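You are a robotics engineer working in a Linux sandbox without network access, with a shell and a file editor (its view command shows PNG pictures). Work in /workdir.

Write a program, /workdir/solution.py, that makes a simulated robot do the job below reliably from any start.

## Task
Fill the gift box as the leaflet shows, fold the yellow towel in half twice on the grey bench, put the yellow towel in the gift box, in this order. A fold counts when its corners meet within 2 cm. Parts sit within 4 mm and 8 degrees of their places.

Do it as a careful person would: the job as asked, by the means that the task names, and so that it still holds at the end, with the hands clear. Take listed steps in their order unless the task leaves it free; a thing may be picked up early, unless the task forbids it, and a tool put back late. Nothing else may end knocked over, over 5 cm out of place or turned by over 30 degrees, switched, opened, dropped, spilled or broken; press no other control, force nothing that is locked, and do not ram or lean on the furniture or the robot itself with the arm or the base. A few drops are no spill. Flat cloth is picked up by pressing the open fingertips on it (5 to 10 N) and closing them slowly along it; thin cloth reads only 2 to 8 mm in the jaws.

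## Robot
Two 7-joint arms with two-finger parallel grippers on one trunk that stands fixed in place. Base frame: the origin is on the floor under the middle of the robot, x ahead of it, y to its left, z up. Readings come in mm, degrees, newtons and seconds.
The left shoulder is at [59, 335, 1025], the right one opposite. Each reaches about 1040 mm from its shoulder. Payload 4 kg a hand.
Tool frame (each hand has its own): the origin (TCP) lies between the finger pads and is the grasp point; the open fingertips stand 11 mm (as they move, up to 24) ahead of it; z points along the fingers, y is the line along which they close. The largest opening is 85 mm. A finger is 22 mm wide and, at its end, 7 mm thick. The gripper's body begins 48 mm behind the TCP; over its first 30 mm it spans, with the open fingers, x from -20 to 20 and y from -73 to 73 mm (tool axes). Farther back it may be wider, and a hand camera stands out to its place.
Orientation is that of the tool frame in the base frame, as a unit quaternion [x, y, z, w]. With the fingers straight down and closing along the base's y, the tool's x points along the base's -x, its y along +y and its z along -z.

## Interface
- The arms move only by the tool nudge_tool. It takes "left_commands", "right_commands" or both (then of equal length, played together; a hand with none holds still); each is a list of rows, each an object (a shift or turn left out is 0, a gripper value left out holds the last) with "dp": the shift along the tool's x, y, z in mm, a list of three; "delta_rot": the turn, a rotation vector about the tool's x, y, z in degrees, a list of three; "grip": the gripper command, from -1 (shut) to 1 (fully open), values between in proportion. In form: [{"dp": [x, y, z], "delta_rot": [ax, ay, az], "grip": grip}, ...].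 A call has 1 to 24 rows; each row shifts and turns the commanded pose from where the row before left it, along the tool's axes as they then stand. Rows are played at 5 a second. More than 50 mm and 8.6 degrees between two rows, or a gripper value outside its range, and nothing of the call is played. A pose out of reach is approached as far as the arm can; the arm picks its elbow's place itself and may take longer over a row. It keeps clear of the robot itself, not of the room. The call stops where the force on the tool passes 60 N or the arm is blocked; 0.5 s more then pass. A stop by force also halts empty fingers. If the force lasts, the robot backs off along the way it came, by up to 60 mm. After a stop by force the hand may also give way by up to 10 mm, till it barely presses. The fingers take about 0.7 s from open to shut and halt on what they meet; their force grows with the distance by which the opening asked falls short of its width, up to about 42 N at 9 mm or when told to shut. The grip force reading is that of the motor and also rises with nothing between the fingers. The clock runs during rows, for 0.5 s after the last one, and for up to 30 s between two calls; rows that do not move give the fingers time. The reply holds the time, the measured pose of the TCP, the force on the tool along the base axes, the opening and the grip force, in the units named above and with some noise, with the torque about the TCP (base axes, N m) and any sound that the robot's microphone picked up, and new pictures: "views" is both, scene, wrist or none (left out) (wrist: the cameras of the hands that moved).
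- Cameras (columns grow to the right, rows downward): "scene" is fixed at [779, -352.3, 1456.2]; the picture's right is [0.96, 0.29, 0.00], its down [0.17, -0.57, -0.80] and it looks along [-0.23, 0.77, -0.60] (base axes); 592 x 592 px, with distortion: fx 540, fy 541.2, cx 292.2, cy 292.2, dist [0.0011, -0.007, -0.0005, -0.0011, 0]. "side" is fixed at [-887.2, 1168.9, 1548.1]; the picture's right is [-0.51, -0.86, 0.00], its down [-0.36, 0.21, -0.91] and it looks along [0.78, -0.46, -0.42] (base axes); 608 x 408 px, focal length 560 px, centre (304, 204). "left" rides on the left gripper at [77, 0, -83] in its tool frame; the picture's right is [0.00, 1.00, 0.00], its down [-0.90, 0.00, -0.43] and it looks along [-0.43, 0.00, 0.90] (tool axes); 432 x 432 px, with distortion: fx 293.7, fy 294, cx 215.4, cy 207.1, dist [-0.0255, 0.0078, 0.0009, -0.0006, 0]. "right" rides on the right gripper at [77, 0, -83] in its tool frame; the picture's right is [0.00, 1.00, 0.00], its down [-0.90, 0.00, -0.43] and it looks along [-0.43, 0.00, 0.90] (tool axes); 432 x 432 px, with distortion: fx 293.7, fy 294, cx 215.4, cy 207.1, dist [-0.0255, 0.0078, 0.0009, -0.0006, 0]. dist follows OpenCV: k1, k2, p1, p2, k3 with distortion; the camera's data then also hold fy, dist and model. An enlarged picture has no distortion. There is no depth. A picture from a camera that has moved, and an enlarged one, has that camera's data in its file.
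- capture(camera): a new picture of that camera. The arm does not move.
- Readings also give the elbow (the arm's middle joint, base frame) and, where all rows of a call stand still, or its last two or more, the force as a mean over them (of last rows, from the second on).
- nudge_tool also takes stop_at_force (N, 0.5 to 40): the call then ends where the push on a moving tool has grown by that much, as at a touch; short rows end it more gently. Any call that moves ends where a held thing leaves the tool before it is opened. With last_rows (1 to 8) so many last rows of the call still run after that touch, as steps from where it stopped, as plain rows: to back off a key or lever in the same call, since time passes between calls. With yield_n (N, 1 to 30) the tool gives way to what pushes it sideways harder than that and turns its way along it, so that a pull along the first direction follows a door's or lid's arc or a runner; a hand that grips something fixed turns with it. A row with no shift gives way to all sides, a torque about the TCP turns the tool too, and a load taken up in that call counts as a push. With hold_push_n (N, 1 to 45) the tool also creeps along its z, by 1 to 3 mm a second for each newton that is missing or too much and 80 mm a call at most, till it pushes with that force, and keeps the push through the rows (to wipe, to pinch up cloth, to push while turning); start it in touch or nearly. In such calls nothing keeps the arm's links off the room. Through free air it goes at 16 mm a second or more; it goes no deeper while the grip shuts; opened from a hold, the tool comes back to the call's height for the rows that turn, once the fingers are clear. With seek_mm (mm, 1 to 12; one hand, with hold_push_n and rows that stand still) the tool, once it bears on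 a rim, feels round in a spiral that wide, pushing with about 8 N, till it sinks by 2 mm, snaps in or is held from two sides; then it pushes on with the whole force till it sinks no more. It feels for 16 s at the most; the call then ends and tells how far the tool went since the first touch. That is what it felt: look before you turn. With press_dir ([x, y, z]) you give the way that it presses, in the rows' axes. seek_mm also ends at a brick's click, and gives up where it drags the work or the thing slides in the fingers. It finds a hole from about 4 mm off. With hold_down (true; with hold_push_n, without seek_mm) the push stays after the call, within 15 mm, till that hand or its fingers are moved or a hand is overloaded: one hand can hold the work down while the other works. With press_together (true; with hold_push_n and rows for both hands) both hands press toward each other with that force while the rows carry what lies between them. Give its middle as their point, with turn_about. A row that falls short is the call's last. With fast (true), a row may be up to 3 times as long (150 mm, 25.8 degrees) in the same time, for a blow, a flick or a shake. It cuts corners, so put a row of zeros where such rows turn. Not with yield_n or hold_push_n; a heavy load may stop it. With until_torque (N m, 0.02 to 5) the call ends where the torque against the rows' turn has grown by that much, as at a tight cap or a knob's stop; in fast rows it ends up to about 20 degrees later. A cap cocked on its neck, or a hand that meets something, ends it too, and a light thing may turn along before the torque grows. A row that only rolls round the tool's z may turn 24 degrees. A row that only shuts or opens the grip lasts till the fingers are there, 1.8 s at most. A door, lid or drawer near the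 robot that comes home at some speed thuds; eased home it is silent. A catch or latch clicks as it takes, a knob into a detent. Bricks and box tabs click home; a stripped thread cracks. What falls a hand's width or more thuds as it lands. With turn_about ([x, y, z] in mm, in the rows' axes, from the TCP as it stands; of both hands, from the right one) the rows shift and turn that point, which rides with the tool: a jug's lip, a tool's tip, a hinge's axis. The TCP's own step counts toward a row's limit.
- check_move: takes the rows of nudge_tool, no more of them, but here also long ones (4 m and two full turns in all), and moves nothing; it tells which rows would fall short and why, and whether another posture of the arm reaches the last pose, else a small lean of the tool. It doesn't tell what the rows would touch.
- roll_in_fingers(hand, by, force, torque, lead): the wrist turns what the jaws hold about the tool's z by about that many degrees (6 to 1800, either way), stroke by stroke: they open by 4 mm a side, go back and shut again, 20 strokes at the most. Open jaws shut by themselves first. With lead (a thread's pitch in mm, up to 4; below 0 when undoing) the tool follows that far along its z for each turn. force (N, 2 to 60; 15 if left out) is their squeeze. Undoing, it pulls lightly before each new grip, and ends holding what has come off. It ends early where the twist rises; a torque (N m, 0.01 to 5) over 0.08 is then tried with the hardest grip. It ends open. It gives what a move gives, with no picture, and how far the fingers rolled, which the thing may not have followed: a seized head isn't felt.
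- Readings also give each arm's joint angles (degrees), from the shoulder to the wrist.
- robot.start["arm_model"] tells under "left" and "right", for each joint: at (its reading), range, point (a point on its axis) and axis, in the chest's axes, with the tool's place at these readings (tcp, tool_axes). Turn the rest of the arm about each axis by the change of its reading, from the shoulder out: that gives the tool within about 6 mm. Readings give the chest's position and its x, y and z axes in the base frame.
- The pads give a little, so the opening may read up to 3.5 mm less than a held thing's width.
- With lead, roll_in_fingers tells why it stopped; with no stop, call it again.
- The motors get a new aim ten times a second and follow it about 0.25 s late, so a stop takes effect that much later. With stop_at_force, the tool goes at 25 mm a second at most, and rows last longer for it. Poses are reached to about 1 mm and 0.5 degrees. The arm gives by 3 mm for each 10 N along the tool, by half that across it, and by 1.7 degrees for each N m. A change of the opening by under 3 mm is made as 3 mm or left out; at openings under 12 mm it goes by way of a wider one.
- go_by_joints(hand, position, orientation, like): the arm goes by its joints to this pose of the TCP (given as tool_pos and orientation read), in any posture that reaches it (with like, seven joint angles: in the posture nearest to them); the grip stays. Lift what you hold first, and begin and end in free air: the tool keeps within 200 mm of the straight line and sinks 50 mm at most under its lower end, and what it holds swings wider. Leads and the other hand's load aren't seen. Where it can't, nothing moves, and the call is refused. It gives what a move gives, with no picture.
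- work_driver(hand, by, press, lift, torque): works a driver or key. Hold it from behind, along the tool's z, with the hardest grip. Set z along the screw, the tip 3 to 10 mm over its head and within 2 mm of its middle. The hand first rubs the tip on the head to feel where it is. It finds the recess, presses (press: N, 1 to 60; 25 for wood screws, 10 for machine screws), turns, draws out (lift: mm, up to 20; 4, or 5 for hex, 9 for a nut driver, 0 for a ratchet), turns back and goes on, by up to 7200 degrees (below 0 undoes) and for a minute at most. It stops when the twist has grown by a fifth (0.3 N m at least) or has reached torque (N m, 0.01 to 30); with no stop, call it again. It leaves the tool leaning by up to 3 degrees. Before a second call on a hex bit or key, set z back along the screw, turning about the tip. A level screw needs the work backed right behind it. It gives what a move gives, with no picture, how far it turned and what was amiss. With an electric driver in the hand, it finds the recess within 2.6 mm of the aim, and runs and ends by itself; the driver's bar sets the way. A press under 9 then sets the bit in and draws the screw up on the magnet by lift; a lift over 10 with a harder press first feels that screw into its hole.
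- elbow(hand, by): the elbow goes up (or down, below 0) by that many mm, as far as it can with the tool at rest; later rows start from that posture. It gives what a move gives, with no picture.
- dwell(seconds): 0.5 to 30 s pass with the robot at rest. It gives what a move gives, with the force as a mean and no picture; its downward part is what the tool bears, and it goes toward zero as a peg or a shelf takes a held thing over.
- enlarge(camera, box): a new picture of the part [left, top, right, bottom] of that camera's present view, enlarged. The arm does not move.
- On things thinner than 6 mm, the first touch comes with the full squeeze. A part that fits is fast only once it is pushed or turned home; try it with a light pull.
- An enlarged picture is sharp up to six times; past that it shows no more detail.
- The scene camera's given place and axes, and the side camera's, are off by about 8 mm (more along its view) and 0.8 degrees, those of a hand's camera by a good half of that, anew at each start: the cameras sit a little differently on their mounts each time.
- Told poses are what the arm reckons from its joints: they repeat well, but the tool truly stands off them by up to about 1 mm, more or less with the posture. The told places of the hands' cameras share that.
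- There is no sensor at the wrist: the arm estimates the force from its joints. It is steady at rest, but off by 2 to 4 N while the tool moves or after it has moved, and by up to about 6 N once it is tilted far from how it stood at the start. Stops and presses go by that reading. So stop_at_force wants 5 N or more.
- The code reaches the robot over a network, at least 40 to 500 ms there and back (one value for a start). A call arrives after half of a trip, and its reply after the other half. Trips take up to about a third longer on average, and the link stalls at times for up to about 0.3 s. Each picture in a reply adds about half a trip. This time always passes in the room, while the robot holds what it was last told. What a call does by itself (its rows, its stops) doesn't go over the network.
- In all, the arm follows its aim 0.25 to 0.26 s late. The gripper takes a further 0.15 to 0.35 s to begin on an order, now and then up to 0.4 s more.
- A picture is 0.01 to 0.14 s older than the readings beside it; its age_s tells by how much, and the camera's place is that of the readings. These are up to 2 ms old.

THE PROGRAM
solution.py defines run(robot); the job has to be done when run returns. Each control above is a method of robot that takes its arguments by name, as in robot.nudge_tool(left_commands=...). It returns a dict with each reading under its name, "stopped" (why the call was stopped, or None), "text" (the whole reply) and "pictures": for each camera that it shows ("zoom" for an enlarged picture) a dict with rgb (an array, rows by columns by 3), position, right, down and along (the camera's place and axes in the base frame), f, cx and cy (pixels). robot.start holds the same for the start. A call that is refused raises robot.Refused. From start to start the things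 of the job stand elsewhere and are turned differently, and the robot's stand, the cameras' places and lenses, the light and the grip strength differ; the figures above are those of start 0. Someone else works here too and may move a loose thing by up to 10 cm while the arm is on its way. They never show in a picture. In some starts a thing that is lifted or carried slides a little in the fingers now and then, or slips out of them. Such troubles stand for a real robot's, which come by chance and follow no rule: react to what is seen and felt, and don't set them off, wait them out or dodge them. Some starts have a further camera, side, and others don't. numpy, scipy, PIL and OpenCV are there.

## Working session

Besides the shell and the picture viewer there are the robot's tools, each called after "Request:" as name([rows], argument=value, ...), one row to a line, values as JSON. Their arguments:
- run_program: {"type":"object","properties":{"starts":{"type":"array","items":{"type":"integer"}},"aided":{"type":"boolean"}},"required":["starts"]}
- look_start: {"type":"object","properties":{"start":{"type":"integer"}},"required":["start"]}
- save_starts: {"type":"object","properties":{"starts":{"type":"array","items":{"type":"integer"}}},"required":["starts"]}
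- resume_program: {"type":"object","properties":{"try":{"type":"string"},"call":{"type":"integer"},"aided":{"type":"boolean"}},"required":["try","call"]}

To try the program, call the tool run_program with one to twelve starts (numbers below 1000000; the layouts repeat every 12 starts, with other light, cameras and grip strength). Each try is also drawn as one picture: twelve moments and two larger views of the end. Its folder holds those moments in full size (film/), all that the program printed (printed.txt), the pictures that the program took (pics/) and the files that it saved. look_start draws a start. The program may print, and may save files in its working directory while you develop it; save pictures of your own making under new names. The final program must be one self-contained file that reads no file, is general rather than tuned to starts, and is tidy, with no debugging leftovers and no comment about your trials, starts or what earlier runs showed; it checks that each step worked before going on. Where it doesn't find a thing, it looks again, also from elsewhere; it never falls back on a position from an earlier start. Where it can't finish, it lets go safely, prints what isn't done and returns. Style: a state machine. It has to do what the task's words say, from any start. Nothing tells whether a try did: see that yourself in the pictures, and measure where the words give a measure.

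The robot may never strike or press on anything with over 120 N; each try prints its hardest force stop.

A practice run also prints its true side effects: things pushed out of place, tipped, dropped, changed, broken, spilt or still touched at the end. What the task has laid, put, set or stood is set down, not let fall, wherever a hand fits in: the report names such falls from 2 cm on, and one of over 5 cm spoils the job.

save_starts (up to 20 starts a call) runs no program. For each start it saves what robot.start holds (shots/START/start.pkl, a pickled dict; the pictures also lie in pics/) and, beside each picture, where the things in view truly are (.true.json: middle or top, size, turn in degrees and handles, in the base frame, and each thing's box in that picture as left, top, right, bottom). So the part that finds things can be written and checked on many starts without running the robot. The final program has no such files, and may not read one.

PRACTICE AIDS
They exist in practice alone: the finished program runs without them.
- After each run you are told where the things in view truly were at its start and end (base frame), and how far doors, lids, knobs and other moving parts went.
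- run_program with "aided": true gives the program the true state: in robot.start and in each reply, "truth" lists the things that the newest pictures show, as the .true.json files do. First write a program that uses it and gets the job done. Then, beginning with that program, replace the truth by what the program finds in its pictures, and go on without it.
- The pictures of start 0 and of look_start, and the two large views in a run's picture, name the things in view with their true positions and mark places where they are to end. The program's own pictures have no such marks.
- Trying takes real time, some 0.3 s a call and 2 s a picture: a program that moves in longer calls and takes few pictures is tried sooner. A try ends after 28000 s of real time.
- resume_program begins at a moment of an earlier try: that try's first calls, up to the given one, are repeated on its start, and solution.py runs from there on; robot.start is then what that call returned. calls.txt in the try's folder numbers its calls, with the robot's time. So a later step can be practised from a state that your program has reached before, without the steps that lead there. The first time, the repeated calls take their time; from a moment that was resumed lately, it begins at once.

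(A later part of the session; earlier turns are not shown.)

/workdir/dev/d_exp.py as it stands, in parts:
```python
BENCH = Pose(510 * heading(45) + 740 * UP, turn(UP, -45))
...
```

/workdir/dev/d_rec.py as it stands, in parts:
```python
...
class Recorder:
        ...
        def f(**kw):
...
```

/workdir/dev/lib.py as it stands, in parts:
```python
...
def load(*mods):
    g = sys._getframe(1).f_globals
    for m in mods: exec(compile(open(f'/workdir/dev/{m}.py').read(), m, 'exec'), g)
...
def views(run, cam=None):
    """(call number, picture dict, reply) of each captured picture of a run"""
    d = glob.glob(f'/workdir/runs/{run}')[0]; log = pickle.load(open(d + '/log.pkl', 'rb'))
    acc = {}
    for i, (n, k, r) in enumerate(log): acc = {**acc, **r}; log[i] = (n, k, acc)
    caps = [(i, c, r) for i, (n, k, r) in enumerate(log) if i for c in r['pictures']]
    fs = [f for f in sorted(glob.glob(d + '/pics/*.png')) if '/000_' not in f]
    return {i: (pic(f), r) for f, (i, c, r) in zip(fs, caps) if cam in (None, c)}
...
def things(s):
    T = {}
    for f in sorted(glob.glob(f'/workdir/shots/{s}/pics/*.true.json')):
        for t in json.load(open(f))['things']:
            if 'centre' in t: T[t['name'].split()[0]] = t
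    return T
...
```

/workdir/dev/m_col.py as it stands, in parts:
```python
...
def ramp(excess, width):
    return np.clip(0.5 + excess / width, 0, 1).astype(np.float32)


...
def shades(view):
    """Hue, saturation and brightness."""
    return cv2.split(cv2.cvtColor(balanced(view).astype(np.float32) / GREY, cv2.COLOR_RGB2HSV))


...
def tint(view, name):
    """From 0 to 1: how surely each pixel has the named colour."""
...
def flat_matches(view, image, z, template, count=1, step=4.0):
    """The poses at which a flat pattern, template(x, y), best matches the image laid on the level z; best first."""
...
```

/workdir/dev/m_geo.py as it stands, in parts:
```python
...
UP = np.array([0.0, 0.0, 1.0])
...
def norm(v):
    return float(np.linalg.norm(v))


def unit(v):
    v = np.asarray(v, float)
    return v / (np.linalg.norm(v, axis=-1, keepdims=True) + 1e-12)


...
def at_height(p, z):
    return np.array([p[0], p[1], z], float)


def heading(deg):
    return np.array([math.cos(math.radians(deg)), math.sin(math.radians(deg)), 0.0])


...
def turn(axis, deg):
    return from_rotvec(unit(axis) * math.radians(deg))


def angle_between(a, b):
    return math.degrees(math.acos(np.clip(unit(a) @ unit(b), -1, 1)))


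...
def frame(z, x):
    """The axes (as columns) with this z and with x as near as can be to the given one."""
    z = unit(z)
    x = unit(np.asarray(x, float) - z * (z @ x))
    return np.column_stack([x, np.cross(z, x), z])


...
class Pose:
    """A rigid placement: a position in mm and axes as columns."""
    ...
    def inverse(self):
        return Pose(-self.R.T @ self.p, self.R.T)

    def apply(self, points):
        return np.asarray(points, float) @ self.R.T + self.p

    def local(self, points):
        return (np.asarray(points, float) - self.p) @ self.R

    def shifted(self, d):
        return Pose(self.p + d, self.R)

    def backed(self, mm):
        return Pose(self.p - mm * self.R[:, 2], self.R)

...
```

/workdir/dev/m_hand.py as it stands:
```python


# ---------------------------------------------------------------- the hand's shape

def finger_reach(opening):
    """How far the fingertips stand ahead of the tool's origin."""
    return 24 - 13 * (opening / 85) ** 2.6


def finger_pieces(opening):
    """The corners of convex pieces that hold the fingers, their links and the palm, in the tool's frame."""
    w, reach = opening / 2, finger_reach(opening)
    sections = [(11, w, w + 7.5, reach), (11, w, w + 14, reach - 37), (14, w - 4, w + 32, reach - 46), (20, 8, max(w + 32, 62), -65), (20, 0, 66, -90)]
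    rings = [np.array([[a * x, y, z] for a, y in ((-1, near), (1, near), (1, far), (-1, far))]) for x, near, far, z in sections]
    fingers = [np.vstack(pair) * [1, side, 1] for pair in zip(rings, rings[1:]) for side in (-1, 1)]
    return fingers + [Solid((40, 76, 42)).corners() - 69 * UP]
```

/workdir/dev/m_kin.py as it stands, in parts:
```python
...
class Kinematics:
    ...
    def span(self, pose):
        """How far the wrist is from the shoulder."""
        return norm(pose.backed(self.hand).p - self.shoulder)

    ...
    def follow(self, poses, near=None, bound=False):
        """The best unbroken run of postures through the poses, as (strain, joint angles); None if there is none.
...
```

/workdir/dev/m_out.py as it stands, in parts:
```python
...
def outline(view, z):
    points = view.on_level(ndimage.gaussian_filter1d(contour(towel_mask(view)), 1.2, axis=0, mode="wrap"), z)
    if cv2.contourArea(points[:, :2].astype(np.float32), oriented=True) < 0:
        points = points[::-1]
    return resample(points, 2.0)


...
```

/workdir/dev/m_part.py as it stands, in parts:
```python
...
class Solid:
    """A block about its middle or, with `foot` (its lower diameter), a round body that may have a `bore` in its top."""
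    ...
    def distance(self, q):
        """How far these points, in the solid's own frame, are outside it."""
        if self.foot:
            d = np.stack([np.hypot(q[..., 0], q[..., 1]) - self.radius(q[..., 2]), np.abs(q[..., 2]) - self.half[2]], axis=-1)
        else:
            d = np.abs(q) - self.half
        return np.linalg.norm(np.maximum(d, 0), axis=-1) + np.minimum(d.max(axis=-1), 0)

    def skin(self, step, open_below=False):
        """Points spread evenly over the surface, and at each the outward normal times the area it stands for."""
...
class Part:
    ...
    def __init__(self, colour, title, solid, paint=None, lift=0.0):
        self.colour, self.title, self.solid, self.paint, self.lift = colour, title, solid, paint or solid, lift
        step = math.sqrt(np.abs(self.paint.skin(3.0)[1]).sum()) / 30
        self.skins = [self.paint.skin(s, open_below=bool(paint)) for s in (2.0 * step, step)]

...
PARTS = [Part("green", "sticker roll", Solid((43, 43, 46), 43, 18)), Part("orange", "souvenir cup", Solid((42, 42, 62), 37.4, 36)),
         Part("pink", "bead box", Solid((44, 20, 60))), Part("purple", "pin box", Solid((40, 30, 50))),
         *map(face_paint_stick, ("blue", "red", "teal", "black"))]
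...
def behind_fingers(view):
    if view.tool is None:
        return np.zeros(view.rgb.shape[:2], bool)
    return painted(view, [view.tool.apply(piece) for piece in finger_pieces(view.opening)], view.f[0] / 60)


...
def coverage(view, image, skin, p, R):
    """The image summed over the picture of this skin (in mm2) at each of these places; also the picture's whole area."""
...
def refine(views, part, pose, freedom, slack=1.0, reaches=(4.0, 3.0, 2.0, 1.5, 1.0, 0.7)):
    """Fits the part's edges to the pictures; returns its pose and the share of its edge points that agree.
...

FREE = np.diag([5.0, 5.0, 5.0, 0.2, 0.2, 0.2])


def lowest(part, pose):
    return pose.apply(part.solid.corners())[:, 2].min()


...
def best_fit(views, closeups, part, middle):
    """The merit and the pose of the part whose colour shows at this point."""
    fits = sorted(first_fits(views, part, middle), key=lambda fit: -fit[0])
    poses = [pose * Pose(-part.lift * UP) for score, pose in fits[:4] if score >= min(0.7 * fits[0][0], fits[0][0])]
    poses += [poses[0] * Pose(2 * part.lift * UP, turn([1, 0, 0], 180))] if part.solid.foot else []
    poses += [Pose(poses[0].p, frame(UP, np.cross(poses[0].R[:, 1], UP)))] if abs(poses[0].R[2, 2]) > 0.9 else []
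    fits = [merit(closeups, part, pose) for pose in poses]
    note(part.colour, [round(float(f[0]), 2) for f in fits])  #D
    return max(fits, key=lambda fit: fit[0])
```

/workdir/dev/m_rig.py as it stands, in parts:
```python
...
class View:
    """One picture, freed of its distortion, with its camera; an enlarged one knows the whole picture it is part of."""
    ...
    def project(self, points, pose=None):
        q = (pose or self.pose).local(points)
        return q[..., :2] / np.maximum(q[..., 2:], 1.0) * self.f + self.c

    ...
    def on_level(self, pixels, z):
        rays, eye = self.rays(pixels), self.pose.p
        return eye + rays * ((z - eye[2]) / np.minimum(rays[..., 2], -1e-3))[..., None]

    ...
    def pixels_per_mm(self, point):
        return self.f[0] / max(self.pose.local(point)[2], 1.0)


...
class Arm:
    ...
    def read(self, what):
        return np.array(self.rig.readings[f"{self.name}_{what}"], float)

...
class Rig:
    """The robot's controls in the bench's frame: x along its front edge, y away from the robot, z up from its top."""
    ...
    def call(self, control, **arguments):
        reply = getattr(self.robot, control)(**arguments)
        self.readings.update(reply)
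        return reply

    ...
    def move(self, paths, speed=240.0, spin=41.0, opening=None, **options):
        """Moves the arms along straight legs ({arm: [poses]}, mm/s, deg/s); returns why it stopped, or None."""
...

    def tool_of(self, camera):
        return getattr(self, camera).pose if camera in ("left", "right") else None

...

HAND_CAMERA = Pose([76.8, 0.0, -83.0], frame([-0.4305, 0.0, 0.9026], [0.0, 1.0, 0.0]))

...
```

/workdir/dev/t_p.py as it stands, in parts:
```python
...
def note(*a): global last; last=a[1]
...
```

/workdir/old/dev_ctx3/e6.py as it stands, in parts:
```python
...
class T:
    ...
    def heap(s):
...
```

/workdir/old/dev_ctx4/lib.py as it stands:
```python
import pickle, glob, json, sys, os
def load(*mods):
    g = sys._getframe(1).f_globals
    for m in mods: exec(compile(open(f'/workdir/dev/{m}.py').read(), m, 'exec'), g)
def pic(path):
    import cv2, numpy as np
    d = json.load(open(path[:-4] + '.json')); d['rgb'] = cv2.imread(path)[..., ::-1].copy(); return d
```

```bash
cd /workdir/dev; python3 - <<'E'
s=open('m_rig.py').read()
a=s.index("    def tool_of(self, camera):"); b=s.index("HAND_CAMERA = Pose")
s=s[:a]+'''    def view(self, picture, camera, whole=None):
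        arm = getattr(self, camera, None)
        return View(picture, camera, self.base, self.mounts[camera], arm and arm.pose, whole, arm and arm.width)

    def look(self, camera, steady=False):
        """A new picture; with `steady` the arm first comes fully to rest."""
        if steady:
            self.call("dwell", seconds=0.5)
        self.lenses[camera] = self.view(self.call("capture", camera=camera)["pictures"][camera], camera)
        return self.lenses[camera]

    def look_at(self, camera, point, radius):
        """An enlarged picture of the ball with this centre and radius, within the camera's last picture."""
        whole = self.lenses[camera]
        side = float(np.clip(2 * radius * whole.pixels_per_mm(point), whole.size.min() / 6, whole.size.min()))
        corner = np.clip(whole.project(point) - side / 2, 0, whole.size - side)
        picture = self.call("enlarge", camera=camera, box=[int(v) for v in (*corner, *(corner + side))])["pictures"]["zoom"]
        return self.view(picture, camera, whole)


'''+s[b:]
open('m_rig.py','w').write(s)
s=open('m_part.py').read()
s=s.replace('''    poses += [poses[0] * Pose(2 * part.lift * UP, turn([1, 0, 0], 180))] if part.solid.foot else []
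''','''    poses += [poses[0] * Pose(2 * part.lift * UP) * OVER] if part.solid.foot else []
''').replace('''    return max(fits, key=lambda fit: fit[0])
''','''    best, pose = max(fits, key=lambda fit: fit[0])
    return best, pose * OVER if part.reversible and pose.R[2, 2] < 0 else pose
''').replace('''FREE = np.diag([5.0, 5.0, 5.0, 0.2, 0.2, 0.2])
''','''FREE = np.diag([5.0, 5.0, 5.0, 0.2, 0.2, 0.2])
SLIDING = FREE[[0, 1, 5]]
OVER = Pose([0, 0, 0], turn([1, 0, 0], 180))
''').replace('''        step = math.sqrt''','''        self.reversible = paint is None and solid.foot in (None, 2 * solid.half[0])
        step = math.sqrt''')
s+='''

def lettering(views, part, pose):
    """How much more it looks as if a box's lettered end were its top than its bottom (mm2 of face in view)."""
    points, areas = part.skins[1]
    inner = (np.abs(points[:, :2]) < 0.75 * part.solid.half[:2]).all(axis=1)
    total = 0.0
    for view in views:
        pale = ramp(0.3 - shades(view)[1], 0.1) * ~behind_fingers(view) - 0.1 * tint(view, part.colour)
        for end in (-1, 1):
            face = inner & (end * areas[:, 2] > 0)
            if end * unit(pose.local(view.pose.p))[2] > 0.25:
                total += 10 * end * coverage(view, pale.astype(np.float32), (points[face], areas[face]), pose.p[None], pose.R[None])[0][0]
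    return total


def at_rest(views, part, pose):
    """The pose set exactly upright or flat, on the bench or the board, where it is nearly so."""
    if part.solid.foot and abs(pose.R[2, 2]) < 0.999:
        pose = Pose(pose.p, frame(pose.R[:, 2], -UP))
    axis = np.abs(pose.R[2]).argmax()
    up = pose.R[:, axis] * np.sign(pose.R[2, axis])
    tilt = angle_between(up, UP)
    if tilt < 3.0 and (axis == 2 or part.colour != "orange"):
        pose = Pose(pose.p, turn(np.cross(up, UP), tilt) @ pose.R)
    for floor in (0.0, BOARD_TOP):
        if abs(lowest(part, pose) - floor) < 3.5:
            return refine(views, part, pose.shifted((floor - lowest(part, pose)) * UP), SLIDING, reaches=(2.0, 1.0, 0.7))[0]
    return pose


# ---------------------------------------------------------------- seeing what else is in the way

BOARD_TOP = 9.0


class Board:
    """The wooden board that the parts came on: a slab with four blocks."""

    pieces = [(Solid((130, 270, BOARD_TOP)), np.array([0, 0, BOARD_TOP / 2]))]
    pieces += [(Solid((32, 32, 14)), np.array([42.0, y, BOARD_TOP + 7])) for y in (-101.3, -33.8, 33.8, 101.3)]

    def edges(self, eye):
        found = [(solid.edges(eye - middle), middle) for solid, middle in self.pieces]
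        return np.vstack([points + middle for (points, _), middle in found]), np.vstack([ways for (_, ways), _ in found])

    def find(self, views):
        def pattern(x, y):
            return 2.0 * ((np.abs(x) < 65) & (np.abs(y) < 135)) - ((np.abs(x) < 85) & (np.abs(y) < 155))

        score, pose = flat_matches(views[0], 2 * tint(views[0], "wood") - 1, BOARD_TOP, pattern)[0]
        fits = [refine(views, self, pose * Pose([0, 0, 0], turn(UP, a)), SLIDING, reaches=(7.0, 5.0, 3.0, 2.0)) for a in (0, 180)]
        note('BOARD', score, [round(f[1], 2) for f in fits])  #D
        return max(fits, key=lambda fit: fit[1])[0] if score > 22000 else None


def leaflet_obstacle(view):
    """A slab for the leaflet, which leans back from its lower edge at the back of the bench."""
    _, saturation, value = shades(view)
    white = ndimage.binary_opening((value > 1.22) & (saturation < 0.15), iterations=2)
    points = view.on_level(np.argwhere(white)[:, ::-1], 0.0)
    points = points[(points[:, 1] > 330) & (points[:, 0] > -300)]
    if len(points) < 150:
        return []
    front = np.percentile(points[:, 1], 0.5)
    left = points[points[:, 1] < front + 60, 0].min()
    return [(Solid((450, 100, 330)), Pose([left + 215, front - 5, 0], turn([1, 0, 0], -30)) * Pose([0, 50, 150]))]


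def heap_obstacle(view):
    """A block for the towel's heap."""
    try:
        ring = outline(view, 20.0)
    except Trouble:
        return []
    (x, y), size, yaw = cv2.minAreaRect(ring[:, :2].astype(np.float32))
    return [(Solid((size[0] - 15, size[1] - 15, 60)), Pose([x, y, 30], turn(UP, yaw)))]


def box_obstacles(box):
    walls = [((101.2, 270, 36), (-94.4, 0)), ((5, 270, 36), (142.5, 0)), ((290, 5, 36), (0, 132.5)), ((290, 5, 36), (0, -132.5))]
    return [(Solid(size), box * Pose([x, y, 18])) for size, (x, y) in walls] + [(Solid((290, 270, 4)), box * Pose(2 * UP))]
'''
open('m_part.py','w').write(s)
E
cat >> m_hand.py <<'E'


@functools.lru_cache(None)
def hand_points(opening):
    """Points all over the hand, its camera and the wrist, in the tool's frame."""
    def block(low, high, step):
        size = np.subtract(high, low)
        return Solid(size + step).skin(step)[0].clip(-size / 2, size / 2) + np.add(low, high) / 2

    points = []
    for piece, step in zip(finger_pieces(opening), (5, 5, 8, 8, 11, 11, 12, 12)):
        a, b = piece[:4], piece[4:]
        for t in np.linspace(0, 1, 1 + math.ceil(abs(a[0, 2] - b[0, 2]) / step)):
            ring = a + t * (b - a)
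            points += [np.linspace(p, q, math.ceil(norm(q - p) / step), endpoint=False) for p, q in zip(ring, np.roll(ring, 1, axis=0))]
    points += [block((-20, -38, -80), (20, 38, -48), 12), block((62, -18, -126), (102, 18, -78), 12), block((-56, -21, -130), (-30, 21, -86), 12),
               block((40, -47, -166), (82, 47, -128), 16), Solid((82, 82, 70), 82).skin(13)[0] - 113 * UP, Solid((92, 92, 200), 92).skin(22)[0] - 245 * UP]
    return np.vstack(points)


def clearance(points, obstacles, enough=12.0):
    """How near these points come to the bench or to any of the solids, up to `enough`."""
    gap = min(enough, points[:, 2].min() + 1.5)
    for solid, pose in obstacles:
        near = points[np.abs(points - pose.p).max(axis=1) < norm(solid.half) + gap]
        if len(near) and gap > 0:
            gap = min(gap, solid.distance(pose.local(near)).min())
    return gap
E
sed -i '1s/.*/import functools\nimport math/' m_geo.py
cat > m_plan.py <<'E'


# ---------------------------------------------------------------- choosing a grasp

POCKET_DEPTH = 20.0
CARRY_HEIGHT = 105.0


def seat(part):
    """Where the part sits when it is in, in the box's frame."""
    x, y, *_ = POCKETS[part.colour]
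    return Pose([x, y, INSERT_TOP - POCKET_DEPTH + part.solid.half[2]])


def spun(deg):
    return Pose([0, 0, 0], turn(UP, deg))


class Grasp:
    """A way to hold a part: the pads take it `below` its top, tilted about their closing line, `bite` mm from their ends."""

    def __init__(self, part, across, tilt, below, bite):
        half = part.solid.half
        self.tilt, self.below, self.bite = tilt, below, bite
        self.width = 2 * (half[0] if across else half[1])
        R = turn(UP, 90 * across) @ turn([0, 1, 0], tilt) @ np.diag([-1.0, 1.0, -1.0])
        self.tool = Pose((half[2] - below) * UP - (finger_reach(self.width) - bite) * R[:, 2], R)
        self.spins = range(0, 360, 15 if part.solid.foot else 180)
        self.cost = 0.03 * abs(tilt) + 0.15 * max(0, 16 - bite) + 0.03 * abs(below - 14) + 0.01 * self.width


@functools.lru_cache(None)
def grasps(part):
    return sorted((Grasp(part, across, tilt, below, bite) for across in ((0,) if part.solid.foot else (0, 1))
                   for tilt in range(-90, 91, 15) for below, bite in ((8, 12), (12, 17), (14, 11), (20, 16), (20, 8), (30, 12))
                   if below < 1.2 * part.solid.half[2]), key=lambda grasp: grasp.cost)


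class Reach:
    """The hand's way straight down to a part and up again: the pose below, the one above, and the opening."""

    def __init__(self, pose, opening, rise):
        closing = pose.R[:, 1]
        self.pose, self.opening, self.way = pose, opening, unit(UP - closing * closing[2])
        self.above = self.raised(35).shifted((rise - 35) * UP)

    def raised(self, mm):
        return self.pose.shifted(mm * self.way)

    def clearance(self, obstacles, shut):
        gap = clearance(self.pose.apply(hand_points(shut)[:200]), obstacles)
        for pose in (self.pose, self.raised(14), self.raised(30), self.raised(52)):
            if gap > 1:
                gap = clearance(pose.apply(hand_points(self.opening)), obstacles, gap)
        return gap


def best_reach(arm, grasp, place, obstacles, margins, rise, near=None):
    """The cheapest way to have the hand on a part at this place, as (cost, Reach, joint angles above it), or None."""
    options = []
    for spin in grasp.spins:
        pose = place * spun(spin) * grasp.tool
        if pose.R[2, 2] > -0.25 or abs(pose.R[2, 1]) > 0.45:
            continue
        reach = Reach(pose, 0.0, rise)
        run = arm.kin.follow([reach.above, pose], near)
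        if run and max(arm.kin.span(pose), arm.kin.span(reach.above)) < 712:
            options.append((0.02 * run[0] + 2 * abs(pose.R[2, 1]), pose, run[1][0]))
    best = None
    for cost, pose, joints in sorted(options, key=lambda option: option[0]):
        for margin, extra in margins:
            if best is None or cost + extra < best[0]:
                reach = Reach(pose, round(grasp.width + 2 * margin), rise)
                gap = reach.clearance(obstacles, round(grasp.width))
                total = cost + extra + 0.1 * max(0.0, 7.5 - gap) ** 2
                if gap > 2 and (best is None or total < best[0]):
                    best = total, reach, joints
    return best


def plan_move(arm, part, start, goal, obstacles):
    """The best grasp that takes the part from `start` to `goal`, as (cost, Grasp, Reach to take, Reach to put), or None."""
    best, rises = None, [CARRY_HEIGHT - lowest(part, pose) for pose in (start, goal)]
    for grasp in grasps(part):
        if best and grasp.cost + 1.0 > best[0]:
            break
        take = best_reach(arm, grasp, start, obstacles, ((11, 0.0), (7, 0.6), (4, 2.0)), rises[0])
        put = take and best_reach(arm, grasp, goal, obstacles, ((4, 0.0),), rises[1], take[2])
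        if put and (best is None or grasp.cost + take[0] + put[0] < best[0]):
            best = grasp.cost + take[0] + put[0], grasp, take[1], put[1]
    return best
E
cat > t_g.py <<'E'
from lib import *
import time
load('m_geo','m_kin','m_rig','d_exp','m_col','m_out','m_box','m_part','m_hand','m_plan'); from mont import mont
base=BENCH.inverse(); note=lambda *a:None
class R_: pass
def layout(s):
    T=things(s)
    for k,(p,r) in views(f'029_start{s}').items():
        for t in r.get('truth',[]):
            if 'centre' in t: T.setdefault(t['name'].split()[0],t)
    return T
F=pickle.load(open('fits030b.pkl','rb')); F2=pickle.load(open('fits030c.pkl','rb'))
if __name__=='__main__':
  print(len(hand_points(40)))
  for s in map(int,sys.argv[1:]):
    r=R_(); r.start=pickle.load(open(f'/workdir/shots/{s}/start.pkl','rb')); rig=Rig(r,BENCH); T=layout(s)
    fl=lambda k:Pose(at_height(base.apply(T[k]['centre']),0),turn(UP,T[k]['yaw']+45.))
    box,board,leaf=fl('gift'),fl('keepsake'),fl('leaflet'); P={}
    for p in PARTS:
        t=T[p.colour]; R=turn(UP,t['yaw']+45.)
        if t['tilt']>3: R=(F[s,p.colour] if (s,p.colour) in F else F2[f'o{s}',p.colour])[1]
        if p.reversible and R[2,2]<-.3: R=R@OVER.R
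        P[p]=Pose(base.apply(t['centre']),frame(R[:,2],-UP) if p.solid.foot and t['tilt']>3 else R)
    c=leaf.apply([-210,-96,0]); c2=leaf.apply([210,-96,0])
    fixed=[(so,board*Pose(m)) for so,m in Board.pieces]+box_obstacles(box)+[(Solid((450,100,330)),Pose([c[0]+215,min(c[1],c2[1])-5,0],turn([1,0,0],-30))*Pose([0,50,150]))]
    C=base.apply(T['yellow']['corners']); (x,y),size,yaw=cv2.minAreaRect(C[:,:2].astype(np.float32)); fixed.append((Solid((size[0]-15,size[1]-15,60)),Pose([x,y,30],turn(UP,yaw))))
    out=[]
    for p in PARTS:
        t0=time.time(); obs=fixed+[(q.solid,P[q]) for q in PARTS if q is not p]; b=plan_move(rig.left,p,P[p],box*seat(p),obs)
        ly='L' if T[p.colour]['tilt']>45 else 'l' if T[p.colour]['tilt']>5 else ''
        out.append(f"{p.colour[:3]}{ly} "+(f"{b[0]:.1f} t{b[1].tilt},{b[1].below},{b[1].bite} g{b[2].clearance(obs,round(b[1].width)):.0f}/{b[3].clearance(obs,round(b[1].width)):.0f}" if b else 'NONE')+f" {time.time()-t0:.0f}s")
        P[p]=box*seat(p)
    print(s,' | '.join(out))
E
python3 t_g.py 0 1 2 3 4 5 & python3 t_g.py 6 7 8 9 10 11 > /tmp/o2; wait; cat /tmp/o2
```

```text
1451
0 gre 2.9 t0,8,12 g12/4 6s | ora 1.0 t0,12,17 g9/11 0s | pin 0.7 t0,12,17 g12/9 0s | purL NONE 0s | blu 0.9 t0,12,17 g12/12 0s | redL NONE 1s | tea 0.7 t0,12,17 g12/12 0s | bla 0.7 t0,12,17 g12/12 0s
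1 gre 2.9 t0,8,12 g8/4 5s | oraL NONE 0s | pin 1.5 t-15,12,17 g12/7 0s | pur 1.7 t0,8,12 g12/8 1s | blu 1.1 t0,12,17 g12/12 0s | red 0.7 t0,12,17 g12/12 0s | tea 1.7 t15,12,17 g12/12 0s | bla 1.5 t-15,12,17 g12/12 0s
2 gre 7.3 t75,8,12 g12/2 6s | ora 2.2 t-30,12,17 g12/8 1s | pin 1.6 t-15,12,17 g12/7 0s | purl 3.0 t15,8,12 g12/6 1s | blu 1.7 t-15,12,17 g12/12 0s | redL NONE 1s | tea 0.7 t0,12,17 g12/12 0s | bla 1.4 t-15,12,17 g12/10 0s
3 gre 2.9 t0,8,12 g12/4 5s | ora 1.0 t0,12,17 g12/11 0s | pin 1.0 t0,12,17 g12/9 0s | pur 1.7 t0,8,12 g12/8 0s | blu 0.8 t0,12,17 g12/12 0s | red 1.6 t-15,12,17 g12/12 0s | tea 1.2 t0,12,17 g12/12 0s | bla 0.7 t0,12,17 g12/12 0s
4 gre 3.0 t0,8,12 g12/4 4s | ora 1.6 t-15,12,17 g12/9 1s | pin 0.9 t0,12,17 g12/9 0s | purL 5.7 t-45,8,12 g5/4 1s | blu 1.2 t0,12,17 g12/10 0s | red 1.5 t-15,12,17 g12/12 0s | teaL NONE 1s | bla 0.7 t0,12,17 g12/11 0s
5 gre 7.2 t75,8,12 g12/2 5s | oraL 4.0 t60,14,11 g7/10 1s | pin 2.2 t30,12,17 g12/6 0s | pur 6.8 t-45,8,12 g4/4 2s | blu 2.1 t-30,12,17 g12/12 1s | red 2.2 t30,12,17 g12/12 1s | tea 1.6 t-15,12,17 g12/10 0s | bla 1.3 t15,12,17 g12/12 0s
1451
6 grel 7.6 t75,8,12 g12/2 5s | ora 1.0 t0,12,17 g12/11 0s | pin 0.7 t0,12,17 g12/9 0s | purl 1.7 t0,8,12 g12/8 1s | blu 0.7 t0,12,17 g12/12 0s | red 0.7 t0,12,17 g12/12 0s | tea 1.5 t-15,12,17 g12/9 0s | bla 1.4 t-15,12,17 g12/11 0s
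7 gre 3.0 t0,8,12 g12/4 3s | ora 1.7 t-15,12,17 g12/9 0s | pinL NONE 1s | pur 1.8 t0,8,12 g12/8 0s | blu 1.6 t-15,12,17 g12/12 0s | red 1.3 t15,12,17 g12/9 0s | tea 0.7 t0,12,17 g12/12 0s | bla 0.6 t0,12,17 g12/12 0s
8 grel 3.1 t0,8,12 g12/4 4s | ora 1.0 t0,12,17 g12/11 0s | pinL NONE 0s | purL NONE 0s | blu 0.8 t0,12,17 g12/11 0s | red 0.8 t0,12,17 g12/12 0s | tea 1.6 t-15,12,17 g12/8 0s | bla 0.7 t0,12,17 g12/12 0s
9 gre 7.2 t75,8,12 g12/2 5s | oraL 3.4 t45,14,11 g6/10 1s | pinL NONE 0s | purL 6.2 t-45,8,12 g5/4 1s | blu 2.0 t-30,12,17 g8/12 1s | red 2.2 t30,12,17 g12/10 1s | tea 0.7 t0,12,17 g12/9 0s | bla 1.6 t-15,12,17 g12/12 0s
10 gre 7.2 t75,8,12 g12/2 8s | oraL 3.8 t45,14,11 g7/10 1s | pin 0.9 t0,12,17 g12/9 0s | purl 1.8 t0,8,12 g12/8 0s | blu 1.2 t15,12,17 g12/10 0s | red 2.1 t30,12,17 g12/8 1s | tea 1.0 t0,12,17 g12/9 0s | bla 1.4 t-15,12,17 g12/12 0s
11 gre 2.8 t0,8,12 g12/4 3s | oraL 5.2 t75,20,8 g12/7 1s | pin 1.9 t-15,12,17 g12/7 0s | pur 3.0 t-15,8,12 g10/6 1s | bluL NONE 1s | red 0.9 t0,12,17 g12/8 0s | tea 2.1 t-30,12,17 g12/8 1s | bla 1.5 t-15,12,17 g12/12 0s
```

```bash
cd /workdir/dev; python3 - <<'E'
s=open('m_plan.py').read()
a=s.index("class Grasp"); b=s.index("class Reach")
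s=s[:a]+'''class Grasp:
    """A way to hold a part: the pads, tilted about their closing line, reach `down` from its top and `past` its axis."""

    def __init__(self, part, across, tilt, down, past):
        half, (cos, sin, _) = part.solid.half, heading(abs(tilt))
        self.tilt, self.down, self.past = tilt, down, past
        self.width = 2 * (half[0] if across else half[1])
        R = turn([0, 1, 0], tilt) @ np.diag([-1.0, 1.0, -1.0])
        tips = np.array([math.copysign(past - 11 * cos, -tilt), 0.0, half[2] - down + 11 * sin])
        axis = Pose(tips, R).local(np.outer(np.arange(-half[2], half[2]), UP))
        self.contact = int(((np.abs(axis[:, 0]) < 10) & (axis[:, 2] < -1) & (axis[:, 2] > -37)).sum())
        self.tool = spun(90 * across) * Pose(tips, R).backed(finger_reach(self.width))
        self.cost = 0.03 * abs(tilt) + 0.15 * max(0, 24 - self.contact) + 0.02 * abs(down - 30) + 0.01 * self.width


@functools.lru_cache(None)
def grasps(part):
    found = [Grasp(part, across, tilt, down, past) for across in ((0,) if part.solid.foot else (0, 1)) for tilt in range(-90, 91, 15)
             for down in (20, 25, 32, 42) if down < 1.4 * part.solid.half[2] for past in ((11,) if tilt == 0 else (7.5, 12, 16))]
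    return sorted((grasp for grasp in found if grasp.contact >= 10), key=lambda grasp: grasp.cost)


'''+s[b:]
a=s.index("def best_reach")
s=s[:a]+'''def best_reach(arm, grasp, places, obstacles, margins, near=None):
    """The cheapest way to have the hand on a part at one of these places, as (cost, Reach, joint angles above it), or None."""
    options = []
    for place, rise in places:
        reach = Reach(place * grasp.tool, 0, rise)
        pose = reach.pose
        if pose.R[2, 2] > -0.25 or abs(pose.R[2, 1]) > 0.45 or max(arm.kin.span(pose), arm.kin.span(reach.above)) > 712:
            continue
        gap = clearance(pose.apply(hand_points(round(grasp.width))[:200]), obstacles)
        run = gap > 2 and arm.kin.follow([reach.above, pose], near)
        if run:
            options.append((0.02 * run[0] + 2 * abs(pose.R[2, 1]), gap, pose, rise, run[1][0]))
    best = None
    for cost, gap, pose, rise, joints in sorted(options, key=lambda option: option[0]):
        for margin, extra in margins:
            if best is None or cost + extra + tightness(gap) < best[0]:
                reach = Reach(pose, round(grasp.width + 2 * margin), rise)
                total = cost + extra + tightness(reach.clearance(obstacles, gap))
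                if total < (best[0] if best else np.inf):
                    best = total, reach, joints
    return best


def tightness(gap):
    return 0.1 * max(0.0, 7.0 - gap) ** 2 if gap > 2 else np.inf


def plan_move(arm, part, start, goal, obstacles, any_yaw=False):
    """The best grasp that takes the part from `start` to `goal`, as (cost, Grasp, Reach to take, Reach to put), or None."""
    def places(pose, free):
        return [(pose * spun(a), CARRY_HEIGHT - lowest(part, pose)) for a in range(0, 360, 15 if free or part.solid.foot else 180)]

    best, starts, goals = None, places(start, False), places(goal, any_yaw)
    for grasp in grasps(part):
        if best and grasp.cost + 1.0 > best[0]:
            break
        take = best_reach(arm, grasp, starts, obstacles, ((11, 0.0), (7, 0.6), (4, 2.0)))
        put = take and best_reach(arm, grasp, goals, obstacles, ((4, 0.0),), take[2])
        if put and (best is None or grasp.cost + take[0] + put[0] < best[0]):
            best = grasp.cost + take[0] + put[0], grasp, take[1], put[1]
    return best


def plan_aside(arm, part, start, obstacles):
    """The best move that stands the part upright on a free spot of the bench, or None."""
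    spots = np.array([[x, y, 10.0] for x in range(-420, 200, 20) for y in range(90, 330, 20)])
    room = np.min([solid.distance(pose.local(spots)) for solid, pose in obstacles], axis=0)
    spots = spots[np.argsort(0.08 * np.linalg.norm(spots - start.p, axis=1) - np.minimum(room, 80))]
    moves = []
    for _ in range(4):
        moves.append(plan_move(arm, part, start, Pose(at_height(spots[0], part.solid.half[2])), obstacles, any_yaw=True))
        if moves[-1] and moves[-1][0] < 5.5:
            break
        spots = spots[np.linalg.norm(spots - spots[0], axis=1) > 90]
    return min(filter(None, moves), key=lambda move: move[0], default=None)
'''
s=s.replace('''    def clearance(self, obstacles, shut):
        gap = clearance(self.pose.apply(hand_points(shut)[:200]), obstacles)
''','''    def clearance(self, obstacles, gap):
''')
open('m_plan.py','w').write(s)
s=open('m_part.py').read()
s=s.replace('''    walls = [((101.2, 270, 36), (-94.4, 0)), ((5, 270, 36), (142.5, 0)), ((290, 5, 36), (0, 132.5)), ((290, 5, 36), (0, -132.5))]
    return [(Solid(size), box * Pose([x, y, 18])) for size, (x, y) in walls] + [(Solid((290, 270, 4)), box * Pose(2 * UP))]
''','''    pieces = [((101.2, 270, INSERT_TOP), -94.4, 0), ((290, 270, 4), 0, 0)]
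    pieces += [wall for side in (-1, 1) for wall in (((3, 270, 36), side * 143.5, 0), ((290, 3, 36), 0, side * 133.5))]
    return [(Solid(size), box * Pose([x, y, size[2] / 2])) for size, x, y in pieces]
''')
open('m_part.py','w').write(s)
s=open('t_g.py').read()
a=s.index("        out.append(")
s=s[:a]+'''        d=lambda b:f"{b[0]:.1f} t{b[1].tilt},{b[1].down},c{b[1].contact} g{b[2].clearance(obs,12):.0f}/{b[3].clearance(obs,12):.0f}" if b else 'NONE'
        txt=d(b)
        if not b or b[0]>6: a=plan_aside(rig.left,p,P[p],obs); txt+=' ASIDE '+d(a)+(str(a[3].pose.p.round()) if a else '')
        if ly or not b or b[0]>2.5: out.append(f"{p.colour[:3]}{ly} "+txt+f" {time.time()-t0:.0f}s")
        P[p]=box*seat(p)
    print(s,' | '.join(out))
'''
open('t_g.py','w').write(s)
E
export OMP_NUM_THREADS=1; python3 t_g.py 0 1 2 3 4 5 & python3 t_g.py 6 7 8 9 10 11 > /tmp/o2; wait; cat /tmp/o2
```

```text
1451
0 purL NONE ASIDE NONE 1s | redL 6.6 t-60,20,c12 g5/7 ASIDE 5.1 t75,25,c21 g5/6[-138.  290.   61.] 3s
1 oraL NONE ASIDE 5.2 t75,42,c21 g8/6[-394.  302.   36.] 1s
2 gre 3.6 t-30,20,c17 g12/7 4s | purl 2.6 t15,25,c22 g12/6 1s | redL 5.2 t75,25,c21 g5/12 1s
3 
4 purL 3.8 t45,25,c20 g7/6 1s | teaL 5.2 t75,25,c21 g5/10 2s
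5 gre 3.8 t30,20,c17 g12/7 5s | oraL 3.4 t60,32,c23 g12/6 1s | pur 4.7 t-45,25,c20 g5/6 3s
1451
6 grel 3.6 t-30,20,c17 g12/7 3s | purl 1.6 t0,25,c23 g12/6 0s
7 pinL NONE ASIDE NONE 5s
8 grel 2.3 t0,20,c18 g12/7 2s | pinL NONE ASIDE 5.5 t75,32,c21 g8/12[ 44. 274.  44.] 4s | purL NONE ASIDE 4.9 t75,25,c21 g12/11[-184.   86.   41.] 2s
9 gre 3.6 t-30,20,c17 g7/7 4s | oraL 2.7 t45,32,c29 g9/9 0s | pinL 5.3 t75,25,c21 g8/12 1s | purL 3.7 t45,25,c20 g6/6 1s
10 gre 3.1 t-15,20,c17 g12/7 3s | oraL 3.0 t45,32,c29 g9/9 1s | purl 1.7 t0,25,c23 g12/6 0s
11 oraL 4.3 t75,32,c21 g12/8 1s | pur 2.6 t-15,25,c22 g9/6 1s | bluL 5.2 t75,25,c21 g5/8 2s
```

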